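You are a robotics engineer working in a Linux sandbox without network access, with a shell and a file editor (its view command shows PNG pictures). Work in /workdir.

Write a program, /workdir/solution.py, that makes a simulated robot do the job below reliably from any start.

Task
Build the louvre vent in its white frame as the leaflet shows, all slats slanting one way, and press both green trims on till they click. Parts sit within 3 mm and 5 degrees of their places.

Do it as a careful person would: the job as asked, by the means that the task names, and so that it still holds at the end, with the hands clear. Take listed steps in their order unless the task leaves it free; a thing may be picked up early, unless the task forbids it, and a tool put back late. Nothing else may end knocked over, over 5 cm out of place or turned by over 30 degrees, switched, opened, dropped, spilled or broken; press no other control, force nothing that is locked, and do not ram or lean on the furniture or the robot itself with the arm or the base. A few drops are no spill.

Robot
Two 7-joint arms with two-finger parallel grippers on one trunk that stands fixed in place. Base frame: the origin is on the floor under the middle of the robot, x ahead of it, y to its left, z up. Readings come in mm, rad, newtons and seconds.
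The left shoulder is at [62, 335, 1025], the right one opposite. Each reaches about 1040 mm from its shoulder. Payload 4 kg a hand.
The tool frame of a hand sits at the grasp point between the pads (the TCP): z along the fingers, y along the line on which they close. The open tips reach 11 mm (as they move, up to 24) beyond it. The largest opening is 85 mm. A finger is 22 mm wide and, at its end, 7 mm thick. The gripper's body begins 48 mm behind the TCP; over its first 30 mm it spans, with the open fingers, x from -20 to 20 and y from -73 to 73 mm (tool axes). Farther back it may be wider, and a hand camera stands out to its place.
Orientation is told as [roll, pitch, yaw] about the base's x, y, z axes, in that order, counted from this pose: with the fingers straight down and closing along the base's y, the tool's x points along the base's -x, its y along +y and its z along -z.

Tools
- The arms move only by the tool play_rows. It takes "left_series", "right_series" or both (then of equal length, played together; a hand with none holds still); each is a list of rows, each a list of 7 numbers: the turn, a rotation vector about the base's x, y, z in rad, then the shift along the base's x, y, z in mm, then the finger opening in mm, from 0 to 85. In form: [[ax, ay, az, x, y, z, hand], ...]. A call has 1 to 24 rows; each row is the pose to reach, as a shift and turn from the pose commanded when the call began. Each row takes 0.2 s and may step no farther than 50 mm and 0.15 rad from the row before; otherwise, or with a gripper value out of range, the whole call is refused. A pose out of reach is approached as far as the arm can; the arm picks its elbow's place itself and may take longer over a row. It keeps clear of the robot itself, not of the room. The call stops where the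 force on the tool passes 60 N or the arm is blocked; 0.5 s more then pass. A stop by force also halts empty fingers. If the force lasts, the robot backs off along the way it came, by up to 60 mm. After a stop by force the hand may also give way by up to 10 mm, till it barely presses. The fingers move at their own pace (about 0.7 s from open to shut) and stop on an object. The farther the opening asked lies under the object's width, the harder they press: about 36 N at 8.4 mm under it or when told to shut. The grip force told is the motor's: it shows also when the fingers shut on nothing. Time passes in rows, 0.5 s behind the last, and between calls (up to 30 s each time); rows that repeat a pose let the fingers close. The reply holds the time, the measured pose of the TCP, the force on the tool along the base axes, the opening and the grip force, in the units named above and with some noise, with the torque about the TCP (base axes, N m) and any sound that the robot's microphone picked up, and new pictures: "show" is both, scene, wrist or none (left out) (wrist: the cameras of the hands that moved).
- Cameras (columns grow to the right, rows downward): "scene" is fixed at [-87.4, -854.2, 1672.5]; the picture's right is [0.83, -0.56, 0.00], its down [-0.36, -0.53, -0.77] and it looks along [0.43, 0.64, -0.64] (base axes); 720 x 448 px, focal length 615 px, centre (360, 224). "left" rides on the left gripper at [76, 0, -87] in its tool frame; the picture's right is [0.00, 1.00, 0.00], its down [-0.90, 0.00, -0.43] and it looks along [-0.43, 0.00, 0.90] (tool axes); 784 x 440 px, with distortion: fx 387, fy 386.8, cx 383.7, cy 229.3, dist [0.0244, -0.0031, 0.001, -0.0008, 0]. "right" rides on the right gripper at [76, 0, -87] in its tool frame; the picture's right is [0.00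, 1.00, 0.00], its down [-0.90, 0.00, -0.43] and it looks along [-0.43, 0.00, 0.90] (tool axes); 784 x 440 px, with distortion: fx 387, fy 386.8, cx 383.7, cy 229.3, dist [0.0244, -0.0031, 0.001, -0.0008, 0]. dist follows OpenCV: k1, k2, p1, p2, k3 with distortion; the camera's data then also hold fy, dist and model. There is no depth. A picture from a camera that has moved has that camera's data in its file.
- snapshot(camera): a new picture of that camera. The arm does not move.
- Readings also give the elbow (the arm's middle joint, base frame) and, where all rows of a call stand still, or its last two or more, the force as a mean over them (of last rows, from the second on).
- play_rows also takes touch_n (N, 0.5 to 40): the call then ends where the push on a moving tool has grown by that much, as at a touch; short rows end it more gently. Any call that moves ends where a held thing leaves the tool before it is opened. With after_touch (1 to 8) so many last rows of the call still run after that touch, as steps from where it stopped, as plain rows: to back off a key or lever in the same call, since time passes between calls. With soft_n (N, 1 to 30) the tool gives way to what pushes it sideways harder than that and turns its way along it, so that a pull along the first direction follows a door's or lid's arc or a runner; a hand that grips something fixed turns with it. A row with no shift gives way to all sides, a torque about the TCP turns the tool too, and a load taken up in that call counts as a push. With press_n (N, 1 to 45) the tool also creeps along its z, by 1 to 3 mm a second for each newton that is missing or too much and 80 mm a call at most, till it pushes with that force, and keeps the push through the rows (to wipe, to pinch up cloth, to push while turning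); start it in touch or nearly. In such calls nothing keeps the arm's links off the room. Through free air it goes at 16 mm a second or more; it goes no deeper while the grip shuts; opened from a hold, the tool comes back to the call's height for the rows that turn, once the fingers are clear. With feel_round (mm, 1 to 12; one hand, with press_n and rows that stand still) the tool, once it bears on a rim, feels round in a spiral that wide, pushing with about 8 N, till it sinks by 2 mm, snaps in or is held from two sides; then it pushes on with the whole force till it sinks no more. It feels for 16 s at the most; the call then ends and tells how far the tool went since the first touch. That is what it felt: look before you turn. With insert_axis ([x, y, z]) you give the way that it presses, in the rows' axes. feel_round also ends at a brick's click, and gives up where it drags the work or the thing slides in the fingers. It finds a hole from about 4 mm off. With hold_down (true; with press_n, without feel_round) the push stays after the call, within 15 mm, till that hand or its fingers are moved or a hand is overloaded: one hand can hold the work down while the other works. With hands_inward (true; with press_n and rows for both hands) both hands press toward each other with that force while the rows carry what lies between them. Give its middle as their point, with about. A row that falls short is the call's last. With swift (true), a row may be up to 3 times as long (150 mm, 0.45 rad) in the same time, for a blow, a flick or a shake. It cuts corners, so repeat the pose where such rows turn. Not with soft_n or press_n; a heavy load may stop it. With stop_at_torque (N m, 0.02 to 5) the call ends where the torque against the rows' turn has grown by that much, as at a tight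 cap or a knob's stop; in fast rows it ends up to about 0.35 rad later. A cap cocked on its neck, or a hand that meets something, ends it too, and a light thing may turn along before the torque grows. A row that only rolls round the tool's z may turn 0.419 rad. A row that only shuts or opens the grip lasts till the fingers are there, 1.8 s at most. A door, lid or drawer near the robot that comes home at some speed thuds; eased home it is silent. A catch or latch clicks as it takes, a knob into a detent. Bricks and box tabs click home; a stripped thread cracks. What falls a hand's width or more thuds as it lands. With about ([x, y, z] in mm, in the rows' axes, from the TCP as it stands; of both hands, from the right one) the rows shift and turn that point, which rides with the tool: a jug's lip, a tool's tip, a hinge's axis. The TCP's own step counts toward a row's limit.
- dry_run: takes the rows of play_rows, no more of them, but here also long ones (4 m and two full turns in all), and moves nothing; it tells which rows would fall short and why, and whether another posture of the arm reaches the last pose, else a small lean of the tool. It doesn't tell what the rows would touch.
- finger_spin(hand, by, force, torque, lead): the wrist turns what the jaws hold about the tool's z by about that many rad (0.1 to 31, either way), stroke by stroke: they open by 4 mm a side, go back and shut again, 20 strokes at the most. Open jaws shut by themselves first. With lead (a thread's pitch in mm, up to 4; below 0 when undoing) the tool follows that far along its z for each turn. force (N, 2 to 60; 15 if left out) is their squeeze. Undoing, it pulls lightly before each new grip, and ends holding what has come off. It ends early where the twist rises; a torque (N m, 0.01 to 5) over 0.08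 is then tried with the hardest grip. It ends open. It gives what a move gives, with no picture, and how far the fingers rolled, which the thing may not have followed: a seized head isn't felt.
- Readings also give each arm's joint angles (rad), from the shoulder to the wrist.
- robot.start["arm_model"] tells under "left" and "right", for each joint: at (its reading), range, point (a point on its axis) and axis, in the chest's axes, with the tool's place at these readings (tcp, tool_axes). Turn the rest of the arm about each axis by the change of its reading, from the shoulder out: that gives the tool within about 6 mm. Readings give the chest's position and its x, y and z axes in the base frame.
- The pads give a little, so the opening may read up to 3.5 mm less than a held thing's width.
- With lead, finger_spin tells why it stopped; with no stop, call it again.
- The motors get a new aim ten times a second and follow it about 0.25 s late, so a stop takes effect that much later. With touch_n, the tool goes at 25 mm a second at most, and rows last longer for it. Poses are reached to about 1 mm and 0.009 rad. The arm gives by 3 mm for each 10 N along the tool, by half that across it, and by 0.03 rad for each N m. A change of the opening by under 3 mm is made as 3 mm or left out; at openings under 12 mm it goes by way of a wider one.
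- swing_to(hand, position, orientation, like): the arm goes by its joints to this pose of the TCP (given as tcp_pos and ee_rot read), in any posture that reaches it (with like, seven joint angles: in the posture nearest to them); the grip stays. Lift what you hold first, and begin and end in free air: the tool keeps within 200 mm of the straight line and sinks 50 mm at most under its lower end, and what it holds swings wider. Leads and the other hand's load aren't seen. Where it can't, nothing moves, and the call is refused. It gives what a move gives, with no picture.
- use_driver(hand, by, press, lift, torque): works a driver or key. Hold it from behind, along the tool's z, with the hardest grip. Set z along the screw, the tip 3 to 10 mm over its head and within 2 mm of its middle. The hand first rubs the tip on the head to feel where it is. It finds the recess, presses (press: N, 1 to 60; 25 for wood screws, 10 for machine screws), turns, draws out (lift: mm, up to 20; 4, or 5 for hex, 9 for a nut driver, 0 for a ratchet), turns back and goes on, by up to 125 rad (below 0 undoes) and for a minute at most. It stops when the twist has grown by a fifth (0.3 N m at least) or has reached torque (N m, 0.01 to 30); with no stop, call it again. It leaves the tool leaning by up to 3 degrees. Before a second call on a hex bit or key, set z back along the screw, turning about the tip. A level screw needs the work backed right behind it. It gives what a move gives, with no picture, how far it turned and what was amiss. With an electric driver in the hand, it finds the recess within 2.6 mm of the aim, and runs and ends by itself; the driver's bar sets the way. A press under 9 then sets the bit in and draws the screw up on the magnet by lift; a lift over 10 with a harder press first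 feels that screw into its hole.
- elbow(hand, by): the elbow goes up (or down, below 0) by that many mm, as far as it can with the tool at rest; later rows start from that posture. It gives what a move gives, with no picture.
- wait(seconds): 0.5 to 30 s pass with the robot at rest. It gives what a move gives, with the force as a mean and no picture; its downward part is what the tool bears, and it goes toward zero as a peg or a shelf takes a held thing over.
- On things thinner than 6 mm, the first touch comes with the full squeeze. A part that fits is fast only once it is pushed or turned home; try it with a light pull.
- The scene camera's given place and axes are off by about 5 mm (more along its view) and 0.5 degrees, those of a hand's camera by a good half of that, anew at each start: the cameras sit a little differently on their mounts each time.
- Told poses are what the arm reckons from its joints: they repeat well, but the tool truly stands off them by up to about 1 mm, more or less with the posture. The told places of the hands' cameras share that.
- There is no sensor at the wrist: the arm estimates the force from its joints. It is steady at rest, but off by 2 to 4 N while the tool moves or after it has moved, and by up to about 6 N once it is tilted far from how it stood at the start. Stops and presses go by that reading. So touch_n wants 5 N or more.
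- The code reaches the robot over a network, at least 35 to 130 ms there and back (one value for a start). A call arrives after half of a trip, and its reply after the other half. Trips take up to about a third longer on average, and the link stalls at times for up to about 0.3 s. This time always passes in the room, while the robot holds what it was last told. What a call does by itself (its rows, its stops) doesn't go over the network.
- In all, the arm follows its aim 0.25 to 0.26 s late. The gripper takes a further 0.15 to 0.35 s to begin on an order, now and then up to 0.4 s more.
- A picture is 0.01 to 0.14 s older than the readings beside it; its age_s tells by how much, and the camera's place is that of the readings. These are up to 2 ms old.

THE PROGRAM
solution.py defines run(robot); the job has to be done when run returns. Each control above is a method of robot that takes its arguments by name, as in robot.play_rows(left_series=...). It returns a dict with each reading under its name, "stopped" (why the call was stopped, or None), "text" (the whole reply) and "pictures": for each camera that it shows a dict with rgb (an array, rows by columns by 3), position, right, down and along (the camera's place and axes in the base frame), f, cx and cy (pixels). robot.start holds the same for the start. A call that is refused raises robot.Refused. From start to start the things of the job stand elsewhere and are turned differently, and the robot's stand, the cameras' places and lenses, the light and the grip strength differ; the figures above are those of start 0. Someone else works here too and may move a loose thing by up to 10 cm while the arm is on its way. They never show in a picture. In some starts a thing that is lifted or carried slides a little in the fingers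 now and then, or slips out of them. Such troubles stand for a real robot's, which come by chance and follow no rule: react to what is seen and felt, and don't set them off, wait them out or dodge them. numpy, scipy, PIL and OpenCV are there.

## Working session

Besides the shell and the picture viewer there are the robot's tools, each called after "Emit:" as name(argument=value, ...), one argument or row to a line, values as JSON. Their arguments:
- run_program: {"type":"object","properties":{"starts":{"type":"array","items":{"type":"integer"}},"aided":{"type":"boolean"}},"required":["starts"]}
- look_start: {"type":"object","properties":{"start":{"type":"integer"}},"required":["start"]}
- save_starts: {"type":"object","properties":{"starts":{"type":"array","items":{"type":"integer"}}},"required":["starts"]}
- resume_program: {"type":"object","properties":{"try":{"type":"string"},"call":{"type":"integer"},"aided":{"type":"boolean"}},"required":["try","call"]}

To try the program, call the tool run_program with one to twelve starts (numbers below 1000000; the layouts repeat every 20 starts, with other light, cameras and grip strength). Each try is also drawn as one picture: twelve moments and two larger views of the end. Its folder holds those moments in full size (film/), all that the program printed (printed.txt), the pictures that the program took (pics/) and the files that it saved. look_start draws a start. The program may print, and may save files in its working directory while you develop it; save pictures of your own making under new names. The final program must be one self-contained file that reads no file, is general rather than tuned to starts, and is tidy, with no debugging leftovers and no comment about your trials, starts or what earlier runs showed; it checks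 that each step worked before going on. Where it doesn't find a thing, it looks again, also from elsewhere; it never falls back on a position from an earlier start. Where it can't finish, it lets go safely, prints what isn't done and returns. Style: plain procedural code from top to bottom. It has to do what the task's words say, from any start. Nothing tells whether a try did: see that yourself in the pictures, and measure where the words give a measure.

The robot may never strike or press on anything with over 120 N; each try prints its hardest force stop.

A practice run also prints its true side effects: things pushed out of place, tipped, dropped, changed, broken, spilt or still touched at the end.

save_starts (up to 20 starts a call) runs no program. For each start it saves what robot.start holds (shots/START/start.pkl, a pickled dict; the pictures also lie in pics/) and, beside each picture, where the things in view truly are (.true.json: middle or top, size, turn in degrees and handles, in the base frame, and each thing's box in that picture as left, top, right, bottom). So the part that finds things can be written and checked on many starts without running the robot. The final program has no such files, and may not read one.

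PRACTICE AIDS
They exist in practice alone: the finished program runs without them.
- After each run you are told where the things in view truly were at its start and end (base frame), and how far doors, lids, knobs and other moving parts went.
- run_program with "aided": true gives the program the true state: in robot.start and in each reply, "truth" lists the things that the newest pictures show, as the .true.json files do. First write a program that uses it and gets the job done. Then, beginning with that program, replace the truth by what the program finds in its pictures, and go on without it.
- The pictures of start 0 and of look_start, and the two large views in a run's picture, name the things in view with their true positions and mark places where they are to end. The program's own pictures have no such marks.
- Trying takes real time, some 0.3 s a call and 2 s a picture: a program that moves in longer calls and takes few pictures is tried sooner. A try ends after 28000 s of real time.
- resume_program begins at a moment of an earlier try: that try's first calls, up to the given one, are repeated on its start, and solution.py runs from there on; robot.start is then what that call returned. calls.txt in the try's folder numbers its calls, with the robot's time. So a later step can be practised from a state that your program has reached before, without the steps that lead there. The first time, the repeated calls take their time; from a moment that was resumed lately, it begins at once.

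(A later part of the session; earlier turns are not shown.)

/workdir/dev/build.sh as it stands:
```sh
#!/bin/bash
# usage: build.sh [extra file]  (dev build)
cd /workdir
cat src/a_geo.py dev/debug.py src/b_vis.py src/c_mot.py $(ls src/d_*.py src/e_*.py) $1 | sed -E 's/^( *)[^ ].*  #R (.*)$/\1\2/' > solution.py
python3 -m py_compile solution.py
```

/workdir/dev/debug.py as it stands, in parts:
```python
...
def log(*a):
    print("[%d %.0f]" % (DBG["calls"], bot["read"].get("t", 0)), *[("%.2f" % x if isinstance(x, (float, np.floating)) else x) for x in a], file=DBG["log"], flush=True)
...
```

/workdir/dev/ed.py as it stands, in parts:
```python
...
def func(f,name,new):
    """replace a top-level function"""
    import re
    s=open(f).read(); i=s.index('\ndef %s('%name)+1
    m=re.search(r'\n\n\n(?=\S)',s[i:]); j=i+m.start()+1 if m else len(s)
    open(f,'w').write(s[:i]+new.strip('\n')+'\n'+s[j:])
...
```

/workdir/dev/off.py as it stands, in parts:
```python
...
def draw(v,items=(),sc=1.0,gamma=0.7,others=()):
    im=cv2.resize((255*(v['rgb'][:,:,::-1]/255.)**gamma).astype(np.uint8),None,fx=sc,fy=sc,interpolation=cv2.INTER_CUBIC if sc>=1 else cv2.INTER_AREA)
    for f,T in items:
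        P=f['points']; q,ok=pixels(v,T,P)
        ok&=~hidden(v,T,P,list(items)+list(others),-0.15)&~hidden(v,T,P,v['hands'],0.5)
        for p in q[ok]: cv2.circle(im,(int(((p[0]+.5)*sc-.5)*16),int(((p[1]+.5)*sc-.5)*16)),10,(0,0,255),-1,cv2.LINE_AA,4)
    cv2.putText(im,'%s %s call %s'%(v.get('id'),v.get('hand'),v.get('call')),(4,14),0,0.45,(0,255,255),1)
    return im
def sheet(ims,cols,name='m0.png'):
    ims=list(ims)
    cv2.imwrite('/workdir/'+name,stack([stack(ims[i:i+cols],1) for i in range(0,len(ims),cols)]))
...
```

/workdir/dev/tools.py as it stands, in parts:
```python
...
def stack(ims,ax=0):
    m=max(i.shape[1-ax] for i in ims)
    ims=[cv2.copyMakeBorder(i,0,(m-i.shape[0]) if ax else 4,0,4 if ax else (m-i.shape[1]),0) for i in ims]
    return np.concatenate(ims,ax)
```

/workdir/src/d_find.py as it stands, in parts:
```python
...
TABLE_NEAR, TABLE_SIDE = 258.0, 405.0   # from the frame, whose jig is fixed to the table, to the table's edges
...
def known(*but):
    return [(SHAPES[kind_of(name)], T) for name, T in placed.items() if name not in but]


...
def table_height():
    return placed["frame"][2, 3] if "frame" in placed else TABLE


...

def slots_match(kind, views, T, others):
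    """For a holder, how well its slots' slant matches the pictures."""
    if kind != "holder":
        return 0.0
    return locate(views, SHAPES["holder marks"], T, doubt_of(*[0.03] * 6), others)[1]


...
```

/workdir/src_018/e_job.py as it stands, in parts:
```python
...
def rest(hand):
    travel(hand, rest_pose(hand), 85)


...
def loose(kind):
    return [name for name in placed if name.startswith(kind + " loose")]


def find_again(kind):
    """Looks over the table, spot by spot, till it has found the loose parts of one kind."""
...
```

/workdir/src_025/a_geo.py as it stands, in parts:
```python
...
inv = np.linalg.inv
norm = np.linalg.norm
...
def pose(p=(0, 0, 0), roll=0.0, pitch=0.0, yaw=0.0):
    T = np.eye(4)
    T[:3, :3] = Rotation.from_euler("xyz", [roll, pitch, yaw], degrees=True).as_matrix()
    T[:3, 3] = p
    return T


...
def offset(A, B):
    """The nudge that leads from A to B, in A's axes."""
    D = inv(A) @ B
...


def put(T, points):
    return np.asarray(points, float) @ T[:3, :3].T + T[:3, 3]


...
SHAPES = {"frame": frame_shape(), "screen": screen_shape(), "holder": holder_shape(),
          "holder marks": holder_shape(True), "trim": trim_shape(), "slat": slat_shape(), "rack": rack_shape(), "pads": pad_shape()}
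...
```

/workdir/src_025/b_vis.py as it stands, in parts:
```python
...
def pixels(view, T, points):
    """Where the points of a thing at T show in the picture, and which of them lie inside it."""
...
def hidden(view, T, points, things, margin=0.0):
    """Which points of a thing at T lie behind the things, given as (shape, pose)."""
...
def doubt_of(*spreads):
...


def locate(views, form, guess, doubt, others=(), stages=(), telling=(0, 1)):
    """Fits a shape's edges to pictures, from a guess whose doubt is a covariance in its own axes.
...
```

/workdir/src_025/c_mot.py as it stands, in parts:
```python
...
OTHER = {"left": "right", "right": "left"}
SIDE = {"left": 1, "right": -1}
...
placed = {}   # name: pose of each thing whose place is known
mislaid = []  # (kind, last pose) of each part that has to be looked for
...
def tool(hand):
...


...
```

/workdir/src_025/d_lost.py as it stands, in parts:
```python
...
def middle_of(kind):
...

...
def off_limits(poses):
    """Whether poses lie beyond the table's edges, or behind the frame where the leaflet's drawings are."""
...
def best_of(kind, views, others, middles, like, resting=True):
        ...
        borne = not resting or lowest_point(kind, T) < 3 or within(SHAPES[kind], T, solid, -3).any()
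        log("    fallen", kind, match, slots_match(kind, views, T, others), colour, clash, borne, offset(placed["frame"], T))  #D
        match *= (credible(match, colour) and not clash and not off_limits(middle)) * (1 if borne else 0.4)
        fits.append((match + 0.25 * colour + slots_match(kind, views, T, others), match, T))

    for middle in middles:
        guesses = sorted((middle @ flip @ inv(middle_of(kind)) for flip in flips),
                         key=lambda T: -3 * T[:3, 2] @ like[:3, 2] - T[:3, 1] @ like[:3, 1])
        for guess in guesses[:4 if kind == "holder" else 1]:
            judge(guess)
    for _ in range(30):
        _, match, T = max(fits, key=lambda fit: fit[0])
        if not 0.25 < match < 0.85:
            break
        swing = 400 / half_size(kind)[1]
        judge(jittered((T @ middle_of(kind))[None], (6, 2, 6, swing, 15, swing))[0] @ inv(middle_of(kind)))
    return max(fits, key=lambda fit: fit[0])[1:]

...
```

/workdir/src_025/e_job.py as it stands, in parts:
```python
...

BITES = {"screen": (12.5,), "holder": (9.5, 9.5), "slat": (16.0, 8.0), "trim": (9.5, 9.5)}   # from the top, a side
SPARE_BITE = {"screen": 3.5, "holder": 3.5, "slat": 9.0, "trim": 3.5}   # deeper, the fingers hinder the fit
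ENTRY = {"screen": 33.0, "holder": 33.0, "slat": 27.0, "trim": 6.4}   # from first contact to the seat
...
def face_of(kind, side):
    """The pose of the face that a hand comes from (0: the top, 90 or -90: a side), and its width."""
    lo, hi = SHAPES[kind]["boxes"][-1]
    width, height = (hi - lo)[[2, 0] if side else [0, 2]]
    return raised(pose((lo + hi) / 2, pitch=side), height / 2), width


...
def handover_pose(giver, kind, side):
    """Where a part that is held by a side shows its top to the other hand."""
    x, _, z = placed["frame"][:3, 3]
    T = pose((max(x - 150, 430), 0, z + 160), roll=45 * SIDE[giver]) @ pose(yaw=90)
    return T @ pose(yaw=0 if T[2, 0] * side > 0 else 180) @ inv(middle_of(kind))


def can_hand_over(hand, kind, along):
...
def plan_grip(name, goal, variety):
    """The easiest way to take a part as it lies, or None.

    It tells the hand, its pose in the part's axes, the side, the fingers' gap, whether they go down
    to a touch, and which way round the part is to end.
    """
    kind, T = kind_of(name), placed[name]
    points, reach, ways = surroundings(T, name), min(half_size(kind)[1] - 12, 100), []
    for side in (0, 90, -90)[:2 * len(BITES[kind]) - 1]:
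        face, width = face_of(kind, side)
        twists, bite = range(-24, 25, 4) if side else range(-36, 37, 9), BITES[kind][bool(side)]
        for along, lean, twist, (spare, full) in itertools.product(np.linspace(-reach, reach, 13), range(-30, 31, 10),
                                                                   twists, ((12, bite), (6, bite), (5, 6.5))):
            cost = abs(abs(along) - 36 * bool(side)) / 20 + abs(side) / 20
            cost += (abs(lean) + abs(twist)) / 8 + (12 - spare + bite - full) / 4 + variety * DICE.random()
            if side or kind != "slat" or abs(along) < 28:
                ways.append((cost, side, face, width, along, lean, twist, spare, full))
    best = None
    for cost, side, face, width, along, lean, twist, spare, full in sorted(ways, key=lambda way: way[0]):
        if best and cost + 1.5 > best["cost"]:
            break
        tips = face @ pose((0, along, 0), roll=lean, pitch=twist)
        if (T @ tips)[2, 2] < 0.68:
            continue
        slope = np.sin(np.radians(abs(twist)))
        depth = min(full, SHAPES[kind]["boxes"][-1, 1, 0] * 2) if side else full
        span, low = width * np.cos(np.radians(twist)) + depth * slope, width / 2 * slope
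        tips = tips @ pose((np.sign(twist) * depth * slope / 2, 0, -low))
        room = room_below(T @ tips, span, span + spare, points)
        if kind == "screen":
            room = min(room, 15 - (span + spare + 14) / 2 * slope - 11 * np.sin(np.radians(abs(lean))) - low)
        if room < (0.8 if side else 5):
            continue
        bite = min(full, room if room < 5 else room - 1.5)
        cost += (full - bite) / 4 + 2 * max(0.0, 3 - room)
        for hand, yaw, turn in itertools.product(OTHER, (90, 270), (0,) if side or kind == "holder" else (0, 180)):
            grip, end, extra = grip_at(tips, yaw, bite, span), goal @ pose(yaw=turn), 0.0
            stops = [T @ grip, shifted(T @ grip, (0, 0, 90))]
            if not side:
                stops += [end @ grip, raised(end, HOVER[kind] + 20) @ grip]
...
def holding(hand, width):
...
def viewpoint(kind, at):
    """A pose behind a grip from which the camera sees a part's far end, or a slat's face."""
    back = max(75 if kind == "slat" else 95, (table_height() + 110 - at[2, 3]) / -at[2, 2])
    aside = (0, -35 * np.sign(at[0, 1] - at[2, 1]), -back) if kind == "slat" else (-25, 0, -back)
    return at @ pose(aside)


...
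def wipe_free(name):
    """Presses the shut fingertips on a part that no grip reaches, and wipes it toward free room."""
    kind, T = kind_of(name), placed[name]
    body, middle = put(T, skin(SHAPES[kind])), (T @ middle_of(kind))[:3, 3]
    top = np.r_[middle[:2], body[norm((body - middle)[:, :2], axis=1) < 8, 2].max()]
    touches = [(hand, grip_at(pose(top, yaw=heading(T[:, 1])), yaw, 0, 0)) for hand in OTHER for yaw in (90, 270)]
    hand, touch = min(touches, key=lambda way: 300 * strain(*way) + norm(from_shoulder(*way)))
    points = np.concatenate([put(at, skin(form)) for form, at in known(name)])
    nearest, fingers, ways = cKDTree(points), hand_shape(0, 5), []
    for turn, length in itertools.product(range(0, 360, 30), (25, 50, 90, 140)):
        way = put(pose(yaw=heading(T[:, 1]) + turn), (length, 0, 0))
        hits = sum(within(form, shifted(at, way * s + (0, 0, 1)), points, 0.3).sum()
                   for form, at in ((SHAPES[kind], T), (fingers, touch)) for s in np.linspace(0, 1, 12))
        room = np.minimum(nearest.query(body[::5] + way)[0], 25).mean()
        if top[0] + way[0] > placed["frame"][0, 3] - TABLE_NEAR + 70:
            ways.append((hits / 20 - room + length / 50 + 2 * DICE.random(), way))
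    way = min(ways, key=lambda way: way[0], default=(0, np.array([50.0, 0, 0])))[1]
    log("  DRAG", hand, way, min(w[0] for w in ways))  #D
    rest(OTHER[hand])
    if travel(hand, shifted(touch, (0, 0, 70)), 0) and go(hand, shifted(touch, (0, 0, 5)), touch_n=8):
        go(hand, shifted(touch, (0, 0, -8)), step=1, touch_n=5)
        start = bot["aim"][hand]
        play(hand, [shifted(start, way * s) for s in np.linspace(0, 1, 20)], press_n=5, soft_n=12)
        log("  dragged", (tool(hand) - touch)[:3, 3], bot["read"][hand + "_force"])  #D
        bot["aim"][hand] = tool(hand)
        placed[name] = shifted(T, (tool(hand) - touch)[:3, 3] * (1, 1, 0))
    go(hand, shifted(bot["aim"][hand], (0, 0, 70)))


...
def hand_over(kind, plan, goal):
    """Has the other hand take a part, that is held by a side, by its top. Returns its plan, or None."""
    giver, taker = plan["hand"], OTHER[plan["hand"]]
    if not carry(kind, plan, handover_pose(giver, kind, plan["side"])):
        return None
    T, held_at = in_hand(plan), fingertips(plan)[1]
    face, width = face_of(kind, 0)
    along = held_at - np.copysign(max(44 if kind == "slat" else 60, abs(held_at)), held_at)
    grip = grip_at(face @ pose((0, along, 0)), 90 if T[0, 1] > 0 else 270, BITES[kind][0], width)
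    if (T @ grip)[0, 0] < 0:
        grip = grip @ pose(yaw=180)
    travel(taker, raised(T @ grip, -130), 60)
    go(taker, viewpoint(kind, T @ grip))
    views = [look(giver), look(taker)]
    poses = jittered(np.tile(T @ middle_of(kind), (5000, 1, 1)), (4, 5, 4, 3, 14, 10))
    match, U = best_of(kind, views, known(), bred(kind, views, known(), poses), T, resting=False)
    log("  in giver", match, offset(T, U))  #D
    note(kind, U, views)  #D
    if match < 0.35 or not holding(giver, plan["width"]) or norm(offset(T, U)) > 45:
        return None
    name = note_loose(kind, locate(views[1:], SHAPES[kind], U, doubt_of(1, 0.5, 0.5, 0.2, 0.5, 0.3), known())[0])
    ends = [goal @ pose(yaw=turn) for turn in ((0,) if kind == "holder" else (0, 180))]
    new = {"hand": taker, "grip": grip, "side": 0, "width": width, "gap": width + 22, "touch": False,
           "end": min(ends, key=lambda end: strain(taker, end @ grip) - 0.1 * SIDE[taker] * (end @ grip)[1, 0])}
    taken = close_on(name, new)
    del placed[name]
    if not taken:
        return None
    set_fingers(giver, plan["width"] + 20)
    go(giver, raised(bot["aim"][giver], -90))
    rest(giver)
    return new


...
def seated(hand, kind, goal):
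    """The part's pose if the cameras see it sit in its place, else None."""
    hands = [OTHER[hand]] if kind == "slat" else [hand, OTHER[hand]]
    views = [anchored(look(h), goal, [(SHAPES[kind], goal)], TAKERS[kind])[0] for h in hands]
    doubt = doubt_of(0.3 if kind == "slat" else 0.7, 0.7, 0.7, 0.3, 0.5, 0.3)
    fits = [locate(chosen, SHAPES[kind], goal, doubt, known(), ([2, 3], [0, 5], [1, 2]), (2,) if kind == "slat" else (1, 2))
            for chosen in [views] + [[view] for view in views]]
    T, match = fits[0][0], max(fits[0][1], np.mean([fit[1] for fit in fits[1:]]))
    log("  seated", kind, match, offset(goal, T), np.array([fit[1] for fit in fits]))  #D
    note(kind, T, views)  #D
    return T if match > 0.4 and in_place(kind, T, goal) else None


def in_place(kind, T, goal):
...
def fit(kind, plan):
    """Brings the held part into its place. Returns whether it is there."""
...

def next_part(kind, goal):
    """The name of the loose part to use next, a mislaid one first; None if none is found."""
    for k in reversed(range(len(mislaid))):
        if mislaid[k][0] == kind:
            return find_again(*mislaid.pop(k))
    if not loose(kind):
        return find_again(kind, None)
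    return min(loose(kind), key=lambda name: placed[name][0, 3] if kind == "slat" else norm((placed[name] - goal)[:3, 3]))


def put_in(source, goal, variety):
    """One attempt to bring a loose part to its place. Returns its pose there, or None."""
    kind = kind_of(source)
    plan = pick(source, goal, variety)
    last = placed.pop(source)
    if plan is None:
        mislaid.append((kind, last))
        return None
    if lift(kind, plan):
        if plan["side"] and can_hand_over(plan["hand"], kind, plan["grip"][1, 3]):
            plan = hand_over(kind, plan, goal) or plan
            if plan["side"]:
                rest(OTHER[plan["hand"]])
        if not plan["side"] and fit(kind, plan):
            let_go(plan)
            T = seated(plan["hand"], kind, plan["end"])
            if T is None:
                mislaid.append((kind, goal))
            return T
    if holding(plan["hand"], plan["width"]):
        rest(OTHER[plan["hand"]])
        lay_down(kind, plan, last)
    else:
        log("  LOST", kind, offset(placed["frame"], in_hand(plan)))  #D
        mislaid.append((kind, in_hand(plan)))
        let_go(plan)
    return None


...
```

```bash
cd /workdir && cat dev/off.py dev/crop.py; ls runs/025_start35 | head -30; ls runs/025_start35/*.pkl | wc -l; tail -30 runs/025_start35/calls.txt | cut -c1-200
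```

```text
import sys,glob,json,time,pickle,os
sys.path.insert(0,'/workdir/dev')
from tools import stack, L
for _f in sorted(glob.glob('/workdir/src/[a-f]_*.py')): exec(compile(open(_f).read(),_f,'exec'))
np.set_printoptions(precision=2,suppress=True,linewidth=220)
def log(*a): print(*[("%.2f" % x if isinstance(x, (float, np.floating)) else x) for x in a])
def V(run,n):
    d=glob.glob('/workdir/runs/'+run+'*')[0] if not os.path.isdir('/workdir/runs/'+run) else '/workdir/runs/'+run
    v=L('%s/v%03d.pkl'%(d,n)); rgb=cv2.imdecode(v['jpg'],1)[:,:,::-1]
    v['rgb']=rgb; v['image']=cv2.GaussianBlur(rgb.astype(np.float32),(0,0),0.6); return v
def draw(v,items=(),sc=1.0,gamma=0.7,others=()):
    im=cv2.resize((255*(v['rgb'][:,:,::-1]/255.)**gamma).astype(np.uint8),None,fx=sc,fy=sc,interpolation=cv2.INTER_CUBIC if sc>=1 else cv2.INTER_AREA)
    for f,T in items:
        P=f['points']; q,ok=pixels(v,T,P)
        ok&=~hidden(v,T,P,list(items)+list(others),-0.15)&~hidden(v,T,P,v['hands'],0.5)
        for p in q[ok]: cv2.circle(im,(int(((p[0]+.5)*sc-.5)*16),int(((p[1]+.5)*sc-.5)*16)),10,(0,0,255),-1,cv2.LINE_AA,4)
    cv2.putText(im,'%s %s call %s'%(v.get('id'),v.get('hand'),v.get('call')),(4,14),0,0.45,(0,255,255),1)
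    return im
def sheet(ims,cols,name='m0.png'):
    ims=list(ims)
    cv2.imwrite('/workdir/'+name,stack([stack(ims[i:i+cols],1) for i in range(0,len(ims),cols)]))
def truth(s): return json.load(open(f'/workdir/shots/{s%20}/pics/000_scene.true.json'))['things']
def note(*a,**k): pass
def RD(run): return glob.glob('/workdir/runs/'+run+'*')[0] if not os.path.isdir('/workdir/runs/'+run) else '/workdir/runs/'+run
def show_fit(run,n,sc=1.0):
    f=L('%s/f%03d.pkl'%(RD(run),n)); ims=[]
    for i,P in f['views']:
        v=V(run,i); v['pose']=P
        ims.append(draw(v,[(SHAPES[f['kind']],f['T']),(SHAPES['frame'],v['placed']['frame'])],sc,others=[(SHAPES[k.split()[0]],T) for k,T in v['placed'].items() if k!='frame']))
    return ims
if __name__=='__main__' and sys.argv[1]=='f':
    sc=float(sys.argv[3]); sheet(sum([show_fit(sys.argv[2],int(n),sc) for n in sys.argv[4:]],[]),max(1,int(1600/(784*sc))))
elif __name__=='__main__':
    run=sys.argv[1]; sc=float(sys.argv[2]); ns=[]
    for a in sys.argv[3:]:
        ns+=list(range(int(a.split('-')[0]),int(a.split('-')[-1])+1))
    sheet([draw(V(run,n),sc=sc) for n in ns],max(1,int(1600/(784*sc))))
from dev.off import *
def crops(run,n,T=None,sc=2.0):
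    f=L('%s/f%03d.pkl'%(RD(run),n)); T=f['T'] if T is None else T; ims=[]
    for i,P in f['views']:
        v=V(run,i); v['pose']=P
        im=draw(v,[(SHAPES[f['kind']],T)],sc)
        q=pixels(v,T@middle_of(f['kind']),np.zeros((1,3)))[0][0]*sc
        x,y=int(np.clip(q[0]-200,0,im.shape[1]-400)),int(np.clip(q[1]-150,0,im.shape[0]-300))
        ims.append(im[y:y+300,x:x+400])
    return ims
if __name__=='__main__':
    sheet(sum([crops(sys.argv[1],int(n),sc=float(sys.argv[2])) for n in sys.argv[3:]],[]),4)
c_holder_far.pkl
c_holder_near.pkl
c_screen.pkl
c_slat_1.pkl
c_slat_2.pkl
c_slat_3.pkl
c_slat_4.pkl
c_slat_5.pkl
c_slat_6.pkl
c_slat_7.pkl
c_slat_8.pkl
c_trim_far.pkl
c_trim_near.pkl
calls.txt
f008.pkl
f010.pkl
f012.pkl
f017.pkl
f019.pkl
f021.pkl
f026.pkl
f028.pkl
f030.pkl
f035.pkl
f037.pkl
f038.pkl
f042.pkl
f044.pkl
f045.pkl
f049.pkl
189
380 760.0 s play_rows
381 761.9 s play_rows
382 762.7 s play_rows
383 764.3 s play_rows
384 766.5 s play_rows
385 770.2 s play_rows
386 771.0 s play_rows
387 773.2 s play_rows
388 774.0 s play_rows
389 774.8 s play_rows
390 776.7 s play_rows
391 782.1 s play_rows
392 782.8 s play_rows
393 783.6 s play_rows
394 784.5 s play_rows
395 786.0 s play_rows
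396 787.6 s play_rows
397 788.4 s play_rows
398 789.2 s play_rows
399 791.9 s play_rows
400 797.2 s play_rows
401 799.2 s play_rows
402 800.0 s play_rows
403 803.2 s play_rows
404 804.0 s play_rows
405 807.8 s play_rows
406 808.5 s play_rows
407 812.3 s play_rows
408 813.3 s play_rows
409 816.7 s play_rows
```

View /workdir/runs/025_start35/film.png

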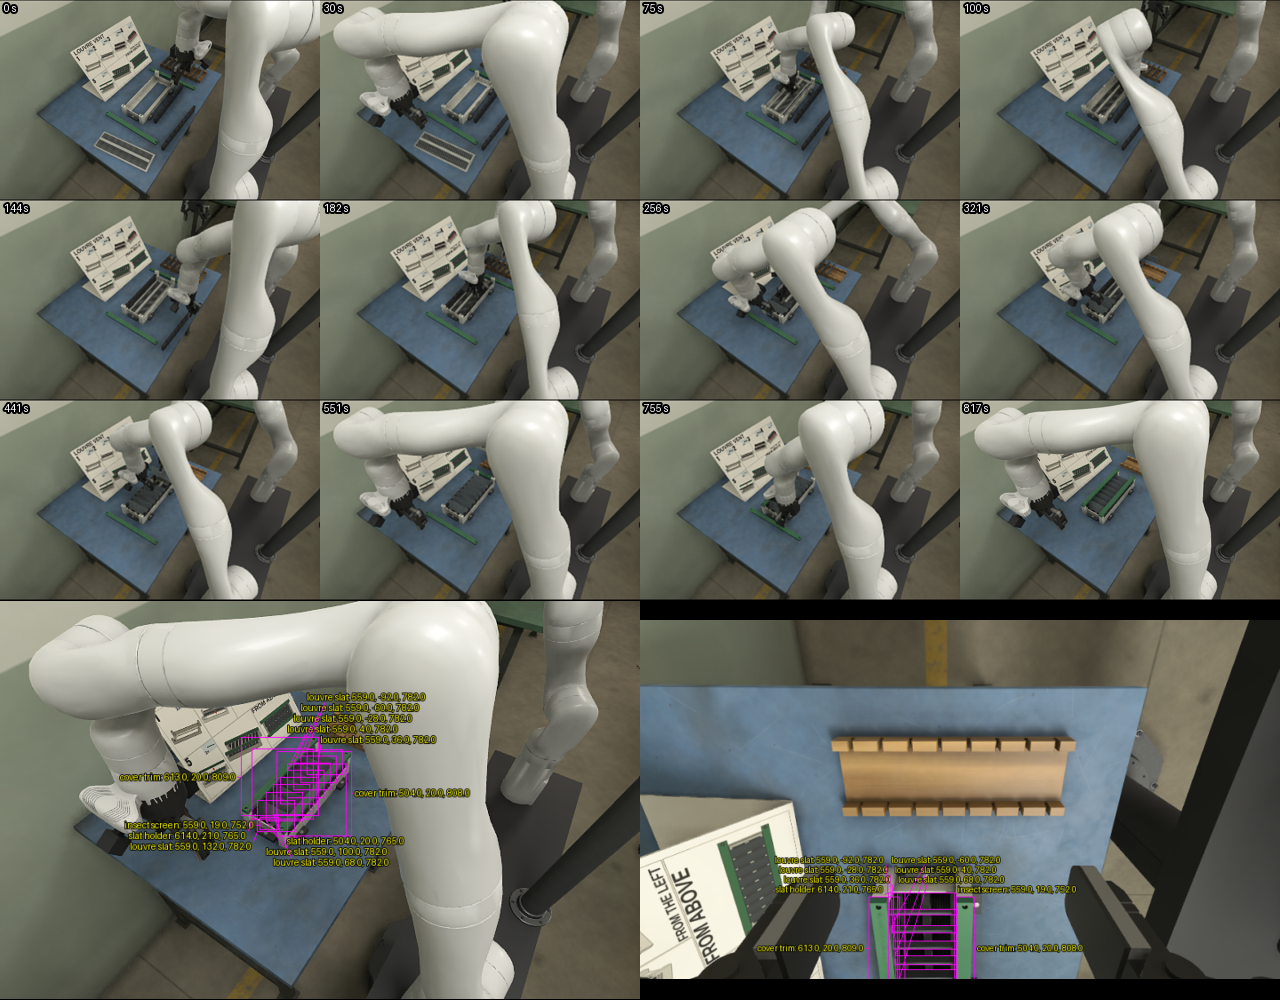

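```bash
cd /workdir && python3 - <<'E'
from dev.off import *
import glob
for n in range(95,140):
    try: v=L('runs/025_start35/v%03d.pkl'%n)
    except Exception as e: break
    print(n,v['call'],v['hand'],end=' | ')
E
```

```text
95 287 right | 96 290 right | 97 292 right | 98 298 right | 99 299 left | 100 303 right | 101 304 left | 102 307 right | 103 308 left | 104 317 left | 105 320 left | 106 322 left | 107 328 left | 108 330 left | 109 332 left | 110 334 left | 111 337 left | 112 340 left | 113 342 left | 114 348 left | 115 350 left | 116 352 left | 117 354 left | 118 357 left | 119 360 left | 120 362 left | 121 368 left | 122 370 left | 123 372 left | 124 374 left | 125 377 left | 126 380 left | 127 382 left | 128 388 left | 129 389 right | 130 393 left | 131 394 right | 132 397 left | 133 398 right | 
```

```bash
cd /workdir && python3 - <<'E'
from dev.off import *
ims=[draw(V('025_start35',n),sc=1.0) for n in (104,105,111,112,132,133)]
sheet(ims,2)
E
```

```text
(no output)
```

View /workdir/m0.png

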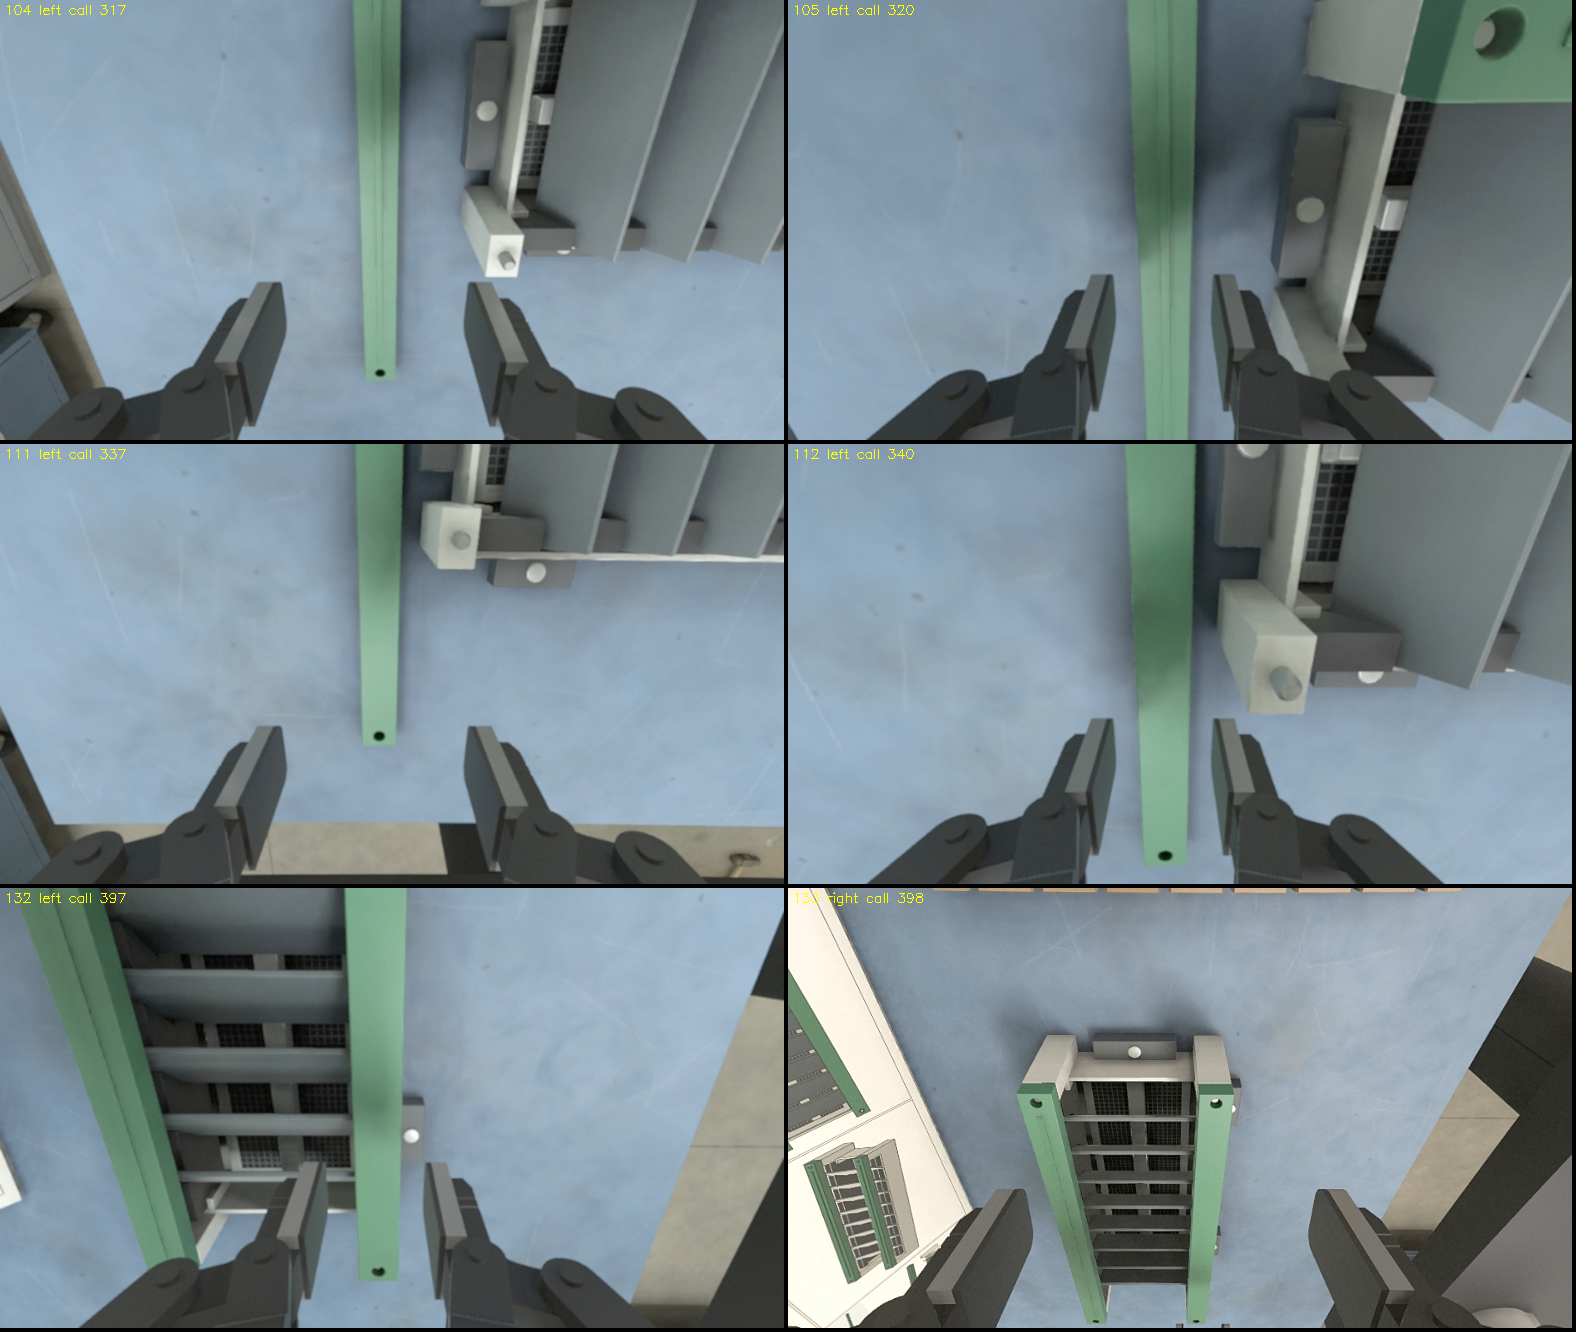

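```bash
cd /workdir && cat > dev/t_rib.py <<'E'
from dev.off import *
import re
def profile(v,T,others):
    xs,ys=np.arange(-7,7.1,0.5),np.arange(-130,131,2.0)
    P=np.stack(np.broadcast_arrays(xs,ys[:,None],12.3),-1).reshape(-1,3)
    q,ok=pixels(v,T,P); ok&=~hidden(v,T,P,others+v['hands'],1.0)
    rows=ok.reshape(len(ys),-1).all(1)
    eye=put(inv(T),v['pose'][:3,3])-[0,0,12]
    if rows.sum()<15 or eye[2]<0.3*norm(eye): return None
    g=cv2.remap(v['image'].mean(-1),q.reshape(len(ys),-1,2).astype(np.float32),None,cv2.INTER_CUBIC)[rows]
    g=np.log(g+5); p=np.median(g-g.mean(1,keepdims=True),0)
    return xs,p,eye,rows.sum()
if __name__=='__main__':
  for run in sorted(glob.glob('runs/02[1-5]*')):
    for fn in sorted(glob.glob(run+'/f*.pkl')):
        f=L(fn)
        if f['kind']!='trim' or len(f['views'])!=4: continue
        T=f['T']; out=[]
        for fl in (pose(),pose(pitch=180)):
            U=T@middle_of('trim')@fl@inv(middle_of('trim'))
            for i,P in f['views']:
                v=V(os.path.basename(run),i); v['pose']=P
                r=profile(v,U,[(SHAPES[k.split()[0]],X) for k,X in v['placed'].items() if norm((X-T)[:3,3])>8])
                if r is None: out.append('   -   '); continue
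                xs,p,eye,n=r; res=p-np.polyval(np.polyfit(xs,p,2),xs)
                out.append('%4.1f@%3.0f'%(100*np.ptp(res),np.degrees(np.arctan2(eye[0],eye[2]))))
        print(os.path.basename(run),fn[-7:-4],T[2,:3],' '.join(out))
E
python3 -m dev.t_rib
```

```text
021_start0 118 [-0.46  0.29  0.84]  8.0@  3 13.9@ 24 12.0@ 11  3.8@-14    -       -       -       -   
021_start11 146 [0.93 0.   0.37]    -       -       -       -       -     0.8@-60  0.4@-59    -   
021_start11 154 [0.78 0.01 0.63]    -       -       -       -       -       -       -       -   
021_start6 139 [0.8  0.27 0.53]    -       -       -     3.7@ 64    -       -       -       -   
024_start20 097 [ 0.02 -0.    1.  ] 22.5@ 44 10.8@ 19  8.2@ 18 18.6@ 43    -       -       -       -   
024_start20 101 [0.01 0.   1.  ] 16.2@ 38  7.5@ 14  6.1@ 14 15.8@ 39    -       -       -       -   
025_start35 091 [-0.02 -0.    1.  ] 14.2@-25 20.8@-49 19.3@-48 12.2@-24    -       -       -       -   
025_start35 107 [0.02 0.   1.  ]  0.5@-50  0.7@-27  0.4@-26  0.4@-49    -       -       -       -   
025_start35 114 [ 0.02 -0.    1.  ]  0.4@-48  0.4@-24  0.3@-23  0.6@-47    -       -       -       -   
025_start35 121 [0.02 0.   1.  ]  0.5@-48  0.5@-24  0.3@-23  0.5@-47    -       -       -       -   
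```

```bash
cd /workdir && python3 - <<'E'
from dev.ed import *
func(d,'slots_match','''
def rib_seen(views, T, others):
    """From -1 to 1, whether the top of a trim at T is plain or shows its rib; 0 where it is hidden."""
    xs, ys, votes = np.arange(-7, 7.1, 0.5), np.arange(-130, 131, 2.0), []
    top = np.stack(np.broadcast_arrays(xs, ys[:, None], 12.3), -1).reshape(-1, 3)
    for view in views:
        q, ok = pixels(view, T, top)
        rows = (ok & ~hidden(view, T, top, others + view["hands"], 1.0)).reshape(len(ys), -1).all(1)
        eye = put(inv(T), view["pose"][:3, 3]) - (0, 0, 12)
        if rows.sum() >= 15 and eye[2] > 0.3 * norm(eye):
            grid = q.reshape(len(ys), -1, 2)[rows].astype(np.float32)
            light = np.log(cv2.remap(view["image"].mean(-1), grid, None, cv2.INTER_LINEAR) + 5)
            profile = np.median(light - light.mean(1, keepdims=True), axis=0)
            ripple = np.ptp(profile - np.polyval(np.polyfit(xs, profile, 2), xs))
            votes.append(np.clip(ripple / 0.02 - 1, -1, 1))
    return np.mean(votes or [0.0])


def marks_match(kind, views, T, others):
    """How well the marks that tell a part's way round match: a holder's slots, a trim's rib."""
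    if kind == "holder":
        return locate(views, SHAPES["holder marks"], T, doubt_of(*[0.03] * 6), others)[1]
    return 0.3 * rib_seen(views, T, others) if kind == "trim" else 0.0
''')
sub(d,'slots_match','marks_match',0); sub(l,'slots_match','marks_match',0)
sub(l,'''        for guess in guesses[:4 if kind == "holder" else 1]:
''','''        for guess in guesses[::{"holder": 1, "trim": 2}.get(kind, 4)]:
''')
sub(e,'''(0: the top, 90 or -90: a side), and its width."""''','''(0: the top, 90 or -90: a side, 180: below), and its width."""''')
sub(e,'(hi - lo)[[2, 0] if side else [0, 2]]','(hi - lo)[[2, 0] if side % 180 else [0, 2]]')
sub(e,'''"""Where a part that is held by a side shows its top to the other hand."""''','''"""Where a part that is held by a side or from below shows its top to the other hand."""''')
sub(e,'roll=45 * SIDE[giver])','roll=abs(side) / 2 * SIDE[giver])')
sub(e,'''    for side in (0, 90, -90)[:2 * len(BITES[kind]) - 1]:
        face, width = face_of(kind, side)
        twists, bite = range(-24, 25, 4) if side else range(-36, 37, 9), BITES[kind][bool(side)]
''','''    for side, bite in BITES[kind].items():
        face, width = face_of(kind, side)
        twists = range(-24, 25, 4) if side % 180 else range(-36, 37, 9)
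''')
sub(e,'''BITES = {"screen": (12.5,), "holder": (9.5, 9.5), "slat": (16.0, 8.0), "trim": (9.5, 9.5)}   # from the top, a side
''','''BITES = {"screen": {0: 12.5}, "slat": {0: 16.0, 90: 8.0, -90: 8.0},   # how deep the fingers grip, by face
         **{kind: dict.fromkeys((0, 90, -90, 180), 9.5) for kind in ("holder", "trim")}}
''')
sub(e,'boxes"][-1, 1, 0] * 2) if side else full','boxes"][-1, 1, 0] * 2) if side % 180 else full')
sub(e,'if room < (0.8 if side else 5):','if room < (0.8 if side % 180 else 5):')
sub(e,'(table_height() + 110 - at[2, 3]) / -at[2, 2])','(table_height() + 110 - at[2, 3]) / max(-at[2, 2], 0.1))')
sub(e,'''        if top[0] + way[0] > placed["frame"][0, 3] - TABLE_NEAR + 70:
''','''        if not off_limits(pose(top + way * (1 + 90 / length))):
''')
sub(e,'''default=(0, np.array([50.0, 0, 0])))[1]''','''default=(0, np.zeros(3)))[1]''')
sub(e,'''    """Has the other hand take a part, that is held by a side, by its top. Returns its plan, or None."""
''','''    """Has the other hand take a part by its top. Returns the plan by which it is then held."""
''')
sub(e,'''plan["side"])):
        return None
    T, held_at''','''plan["side"])):
        return plan
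    T, held_at''')
sub(e,'''    if match < 0.35 or not holding(giver, plan["width"]) or norm(offset(T, U)) > 45:
        return None
''','''    if match < 0.35 or not holding(giver, plan["width"]) or norm(offset(T, U)) > 45:
        rest(taker)
        if match >= 0.35 and U[:3, 2] @ T[:3, 2] < -0.8:
            log("  OTHER WAY UP")  #D
            plan.update(side={90: -90, -90: 90, 180: 0}[plan["side"]], grip=inv(U) @ tool(giver))
        return plan
''')
sub(e,'''    if not taken:
        return None
''','''    if not taken:
        rest(taker)
        return plan
''')
sub(e,'''        if plan["side"] and can_hand_over(plan["hand"], kind, plan["grip"][1, 3]):
            plan = hand_over(kind, plan, goal) or plan
            if plan["side"]:
                rest(OTHER[plan["hand"]])
''','''        for _ in range(2):
            if plan["side"] and holding(plan["hand"], plan["width"]) and can_hand_over(plan["hand"], kind, plan["grip"][1, 3]):
                plan = hand_over(kind, plan, goal)
''')
sub(e,'''    return T if match > 0.4 and in_place(kind, T, goal) else None
''','''    return T if match > 0.4 and in_place(kind, T, goal) and marks_match(kind, views, T, known()) > -0.1 else None
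''')
sub(e,'''np.array([fit[1] for fit in fits]))  #D''','''np.array([fit[1] for fit in fits]), marks_match(kind, views, T, known()))  #D''')
func(e,'next_part','''
def next_part(kind, goal):
    """The name of the loose part to use next; None if none is found.

    A mislaid one comes first, unless it lies off the frame where no grip reaches it yet.
    """
    found = [find_again(*mislaid.pop(k)) for k in reversed(range(len(mislaid))) if mislaid[k][0] == kind]
    if not loose(kind) and not found:
        find_again(kind, None)
    names = sorted(loose(kind), key=lambda name: (
        name not in found, placed[name][0, 3] if kind == "slat" else norm((placed[name] - goal)[:3, 3])))
    for name in names:
        on_frame = (np.abs(offset(placed["frame"], placed[name])[:2]) < (85, 170)).all()
        if on_frame or plan_grip(name, goal, 0):
            return name
    return next(iter(names), None)
''')
E
grep -n "side" src/e_job.py | cut -c1-170
```

```text
15:def face_of(kind, side):
16:    """The pose of the face that a hand comes from (0: the top, 90 or -90: a side, 180: below), and its width."""
18:    width, height = (hi - lo)[[2, 0] if side % 180 else [0, 2]]
19:    return raised(pose((lo + hi) / 2, pitch=side), height / 2), width
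44:def handover_pose(giver, kind, side):
45:    """Where a part that is held by a side or from below shows its top to the other hand."""
47:    T = pose((max(x - 150, 430), 0, z + 160), roll=abs(side) / 2 * SIDE[giver]) @ pose(yaw=90)
48:    return T @ pose(yaw=0 if T[2, 0] * side > 0 else 180) @ inv(middle_of(kind))
58:    It tells the hand, its pose in the part's axes, the side, the fingers' gap, whether they go down
63:    for side, bite in BITES[kind].items():
64:        face, width = face_of(kind, side)
65:        twists = range(-24, 25, 4) if side % 180 else range(-36, 37, 9)
68:            cost = abs(abs(along) - 36 * bool(side)) / 20 + abs(side) / 20
70:            if side or kind != "slat" or abs(along) < 28:
71:                ways.append((cost, side, face, width, along, lean, twist, spare, full))
73:    for cost, side, face, width, along, lean, twist, spare, full in sorted(ways, key=lambda way: way[0]):
80:        depth = min(full, SHAPES[kind]["boxes"][-1, 1, 0] * 2) if side % 180 else full
86:        if room < (0.8 if side % 180 else 5):
90:        for hand, yaw, turn in itertools.product(OTHER, (90, 270), (0,) if side or kind == "holder" else (0, 180)):
93:            if not side:
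97:                stops += [handover_pose(hand, kind, side) @ grip]
103:                best = {"cost": cost + extra, "hand": hand, "grip": grip, "side": side, "width": span,
106:    log("  plan", name, best and (round(best["cost"], 1), best["hand"], best["side"], best["dbg"]))  #D
130:    aside = (0, -35 * np.sign(at[0, 1] - at[2, 1]), -back) if kind == "slat" else (-25, 0, -back)
131:    return at @ pose(aside)
239:    face = T @ face_of(kind, plan["side"])[0]
262:    hand, face, spots = plan["hand"], face_of(kind, plan["side"]), []
285:    if not carry(kind, plan, handover_pose(giver, kind, plan["side"])):
304:            plan.update(side={90: -90, -90: 90, 180: 0}[plan["side"]], grip=inv(U) @ tool(giver))
308:    new = {"hand": taker, "grip": grip, "side": 0, "width": width, "gap": width + 22, "touch": False,
394:    mouth = goal @ pose((-0.6 * np.sign(goal[2, 0]) * (kind == "slat"), 0, ENTRY[kind]))   # a slot's chamfer side
510:            if plan["side"] and holding(plan["hand"], plan["width"]) and can_hand_over(plan["hand"], kind, plan["grip"][1, 3]):
512:        if not plan["side"] and fit(kind, plan):
```

```bash
cd /workdir && cat dev/res.py dev/res2.py; grep -n "LOST\|FOUND" runs/025_start35/log.txt runs/025_start40/log.txt | head; grep -n "STEP" runs/025_start40/log.txt
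```

```text
# res.py RUN STEP [STOP]: builds a solution that resumes there
import sys,glob,pickle,subprocess
d=glob.glob('/workdir/runs/'+sys.argv[1]+'*')[0]
b=open('%s/c_%s.pkl'%(d,sys.argv[2]),'rb').read()
open('/workdir/dev/x.py','w').write('RESUME=%r\nSTOP=%s\n'%(b,sys.argv[3] if len(sys.argv)>3 else 99))
subprocess.run(['/workdir/dev/build.sh','dev/x.py']); print(d.split('/')[-1],'call',pickle.loads(b)['calls'])
# resume build from a view: res2.py RUN VIEW KIND x y yaw [STOP]
import sys,pickle,subprocess
from dev.off import *
run,n,kind=sys.argv[1],int(sys.argv[2]),sys.argv[3]
v=V(run,n); bot['read']=v['read']
st={'placed':v['placed'],'mount':v['mount'],'aim':{h:tool(h) for h in OTHER},'grip':{h:85 for h in OTHER},'calls':v['call']}
x,y,yaw=map(float,sys.argv[4:7])
last=v['placed']['frame']@pose((x,y,0),yaw=yaw)
open('dev/x_res.py','w').write('\nRESUME = %r\nSTOP = %s\nmislaid.append((%r, np.array(%r)))\n'%(pickle.dumps(st),sys.argv[7] if len(sys.argv)>7 else 99,kind,last.tolist()))
subprocess.run(['dev/build.sh','dev/x_res.py']); print('call',v['call'],[k for k in v['placed'] if 'loose' not in k])
runs/025_start35/log.txt:280:[274 511]   LOST trim [ -21.47 -195.21   73.76    0.01    0.04  -90.12]
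runs/025_start35/log.txt:291:[284 528]   FOUND trim 0.97 [ -19.55 -195.96   -0.07   -0.77    0.68   89.23] up [-0.02 -0.    1.  ]
runs/025_start35/log.txt:325:[324 614]   LOST trim [-23.8  204.81  90.76  -0.06  -0.24 -89.88]
runs/025_start35/log.txt:335:[334 632]   FOUND trim 0.96 [-24.79 178.7    0.79  -0.86  -0.89 -88.98] up [0.02 0.   1.  ]
runs/025_start35/log.txt:345:[344 666]   LOST trim [-24.47 179.12  77.26  -0.83  -1.1  -89.05]
runs/025_start35/log.txt:355:[354 684]   FOUND trim 0.97 [-26.89 178.18   0.91  -0.72  -0.72 -89.89] up [ 0.02 -0.    1.  ]
runs/025_start35/log.txt:365:[364 715]   LOST trim [-26.93 177.79  60.67  -0.65  -0.8  -89.95]
runs/025_start35/log.txt:375:[374 732]   FOUND trim 0.97 [-26.75 177.47   0.97  -0.66  -0.79 -90.11] up [0.02 0.   1.  ]
runs/025_start40/log.txt:241:[232 450]   LOST slat [  46.09 -301.45   92.51    0.19   -0.24   39.28]
runs/025_start40/log.txt:256:[243 469]   FOUND slat 0.88 [  65.2  -294.2    23.57    6.92  -86.91    7.28] up [1.   0.   0.05]
34:[10 38] STEP screen
56:[34 93] STEP holder far
79:[59 139] STEP holder near
103:[87 190] STEP slat 1
123:[110 234] STEP slat 2
143:[132 274] STEP slat 3
164:[154 313] STEP slat 4
186:[176 352] STEP slat 5
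208:[198 392] STEP slat 6
231:[220 431] STEP slat 7
```

```bash
cd /workdir && python3 - <<'E'
from dev.ed import *
sub(e,'''        if match >= 0.35 and U[:3, 2] @ T[:3, 2] < -0.8:
            log("  OTHER WAY UP")  #D
            plan.update(side={90: -90, -90: 90, 180: 0}[plan["side"]], grip=inv(U) @ tool(giver))
''','''        if match > 0.55 and norm(((U - T) @ middle_of(kind))[:3, 3]) < 20:   # it is held the other way round
            plan["grip"] = inv(U) @ tool(giver)
            plan["side"] = min(BITES[kind], key=lambda side: face_of(kind, side)[0][:3, 2] @ plan["grip"][:3, 2])
            log("  OTHER WAY UP", plan["side"])  #D
''')
E
python3 -m dev.res2 025_start35 107 trim -24 190 -90
```

```text
call 328 ['frame', 'rack', 'screen', 'holder far', 'holder near', 'slat 1', 'slat 2', 'slat 3', 'slat 4', 'slat 5', 'slat 6', 'slat 7', 'slat 8', 'trim far']
```

Emit:
resume_program(
  try="025_start35",
  call=328,
)

```text
start 35: the program ran to its end; ended at 790 s after 64 calls; force stops 0; side effects: none; picture: runs/026_start35/film.png
truly, at the start (base frame, mm): insect screen middle [484.0, 335.0, 749.0], turned -172.0 degrees; slat holder middle [329.0, 100.0, 762.0], turned -94.0 degrees; slat holder middle [447.0, -1.0, 762.0], turned -90.0 degrees; louvre slat middle [399.0, -282.0, 769.0], turned 0.0 degrees; louvre slat middle [433.0, -282.0, 769.0], turned 0.0 degrees; louvre slat middle [467.0, -282.0, 769.0], turned 0.0 degrees; louvre slat middle [501.0, -282.0, 769.0], turned 0.0 degrees; louvre slat middle [535.0, -282.0, 769.0], turned 0.0 degrees; louvre slat middle [569.0, -282.0, 769.0], turned 0.0 degrees; louvre slat middle [603.0, -282.0, 769.0], turned 0.0 degrees; louvre slat middle [637.0, -282.0, 769.0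], turned 0.0 degrees; cover trim middle [534.0, 225.0, 746.0], turned 0.0 degrees; cover trim middle [539.0, -175.0, 746.0], turned 0.0 degrees; louvre frame middle [558.0, 20.0, 775.0], turned -90.0 degrees
truly, at the end (base frame, mm): insect screen middle [559.0, 19.0, 752.0], turned -90.0 degrees; slat holder middle [614.0, 21.0, 765.0], turned -90.0 degrees; louvre slat middle [559.0, 100.0, 782.0], turned 90.0 degrees; louvre slat middle [559.0, 68.0, 782.0], turned 90.0 degrees; louvre slat middle [559.0, 36.0, 782.0], turned 90.0 degrees; louvre slat middle [559.0, 4.0, 782.0], turned 90.0 degrees; louvre slat middle [559.0, -28.0, 782.0], turned 90.0 degrees; louvre slat middle [559.0, -60.0, 782.0], turned 90.0 degrees; louvre slat middle [559.0, -92.0, 782.0], turned 90.0 degrees; cover trim middle [504.0, 20.0, 809.0], turned 90.0 degrees; cover trim middle [613.0, 20.0, 809.0], turned -90.0 degrees
The vent is built.
```

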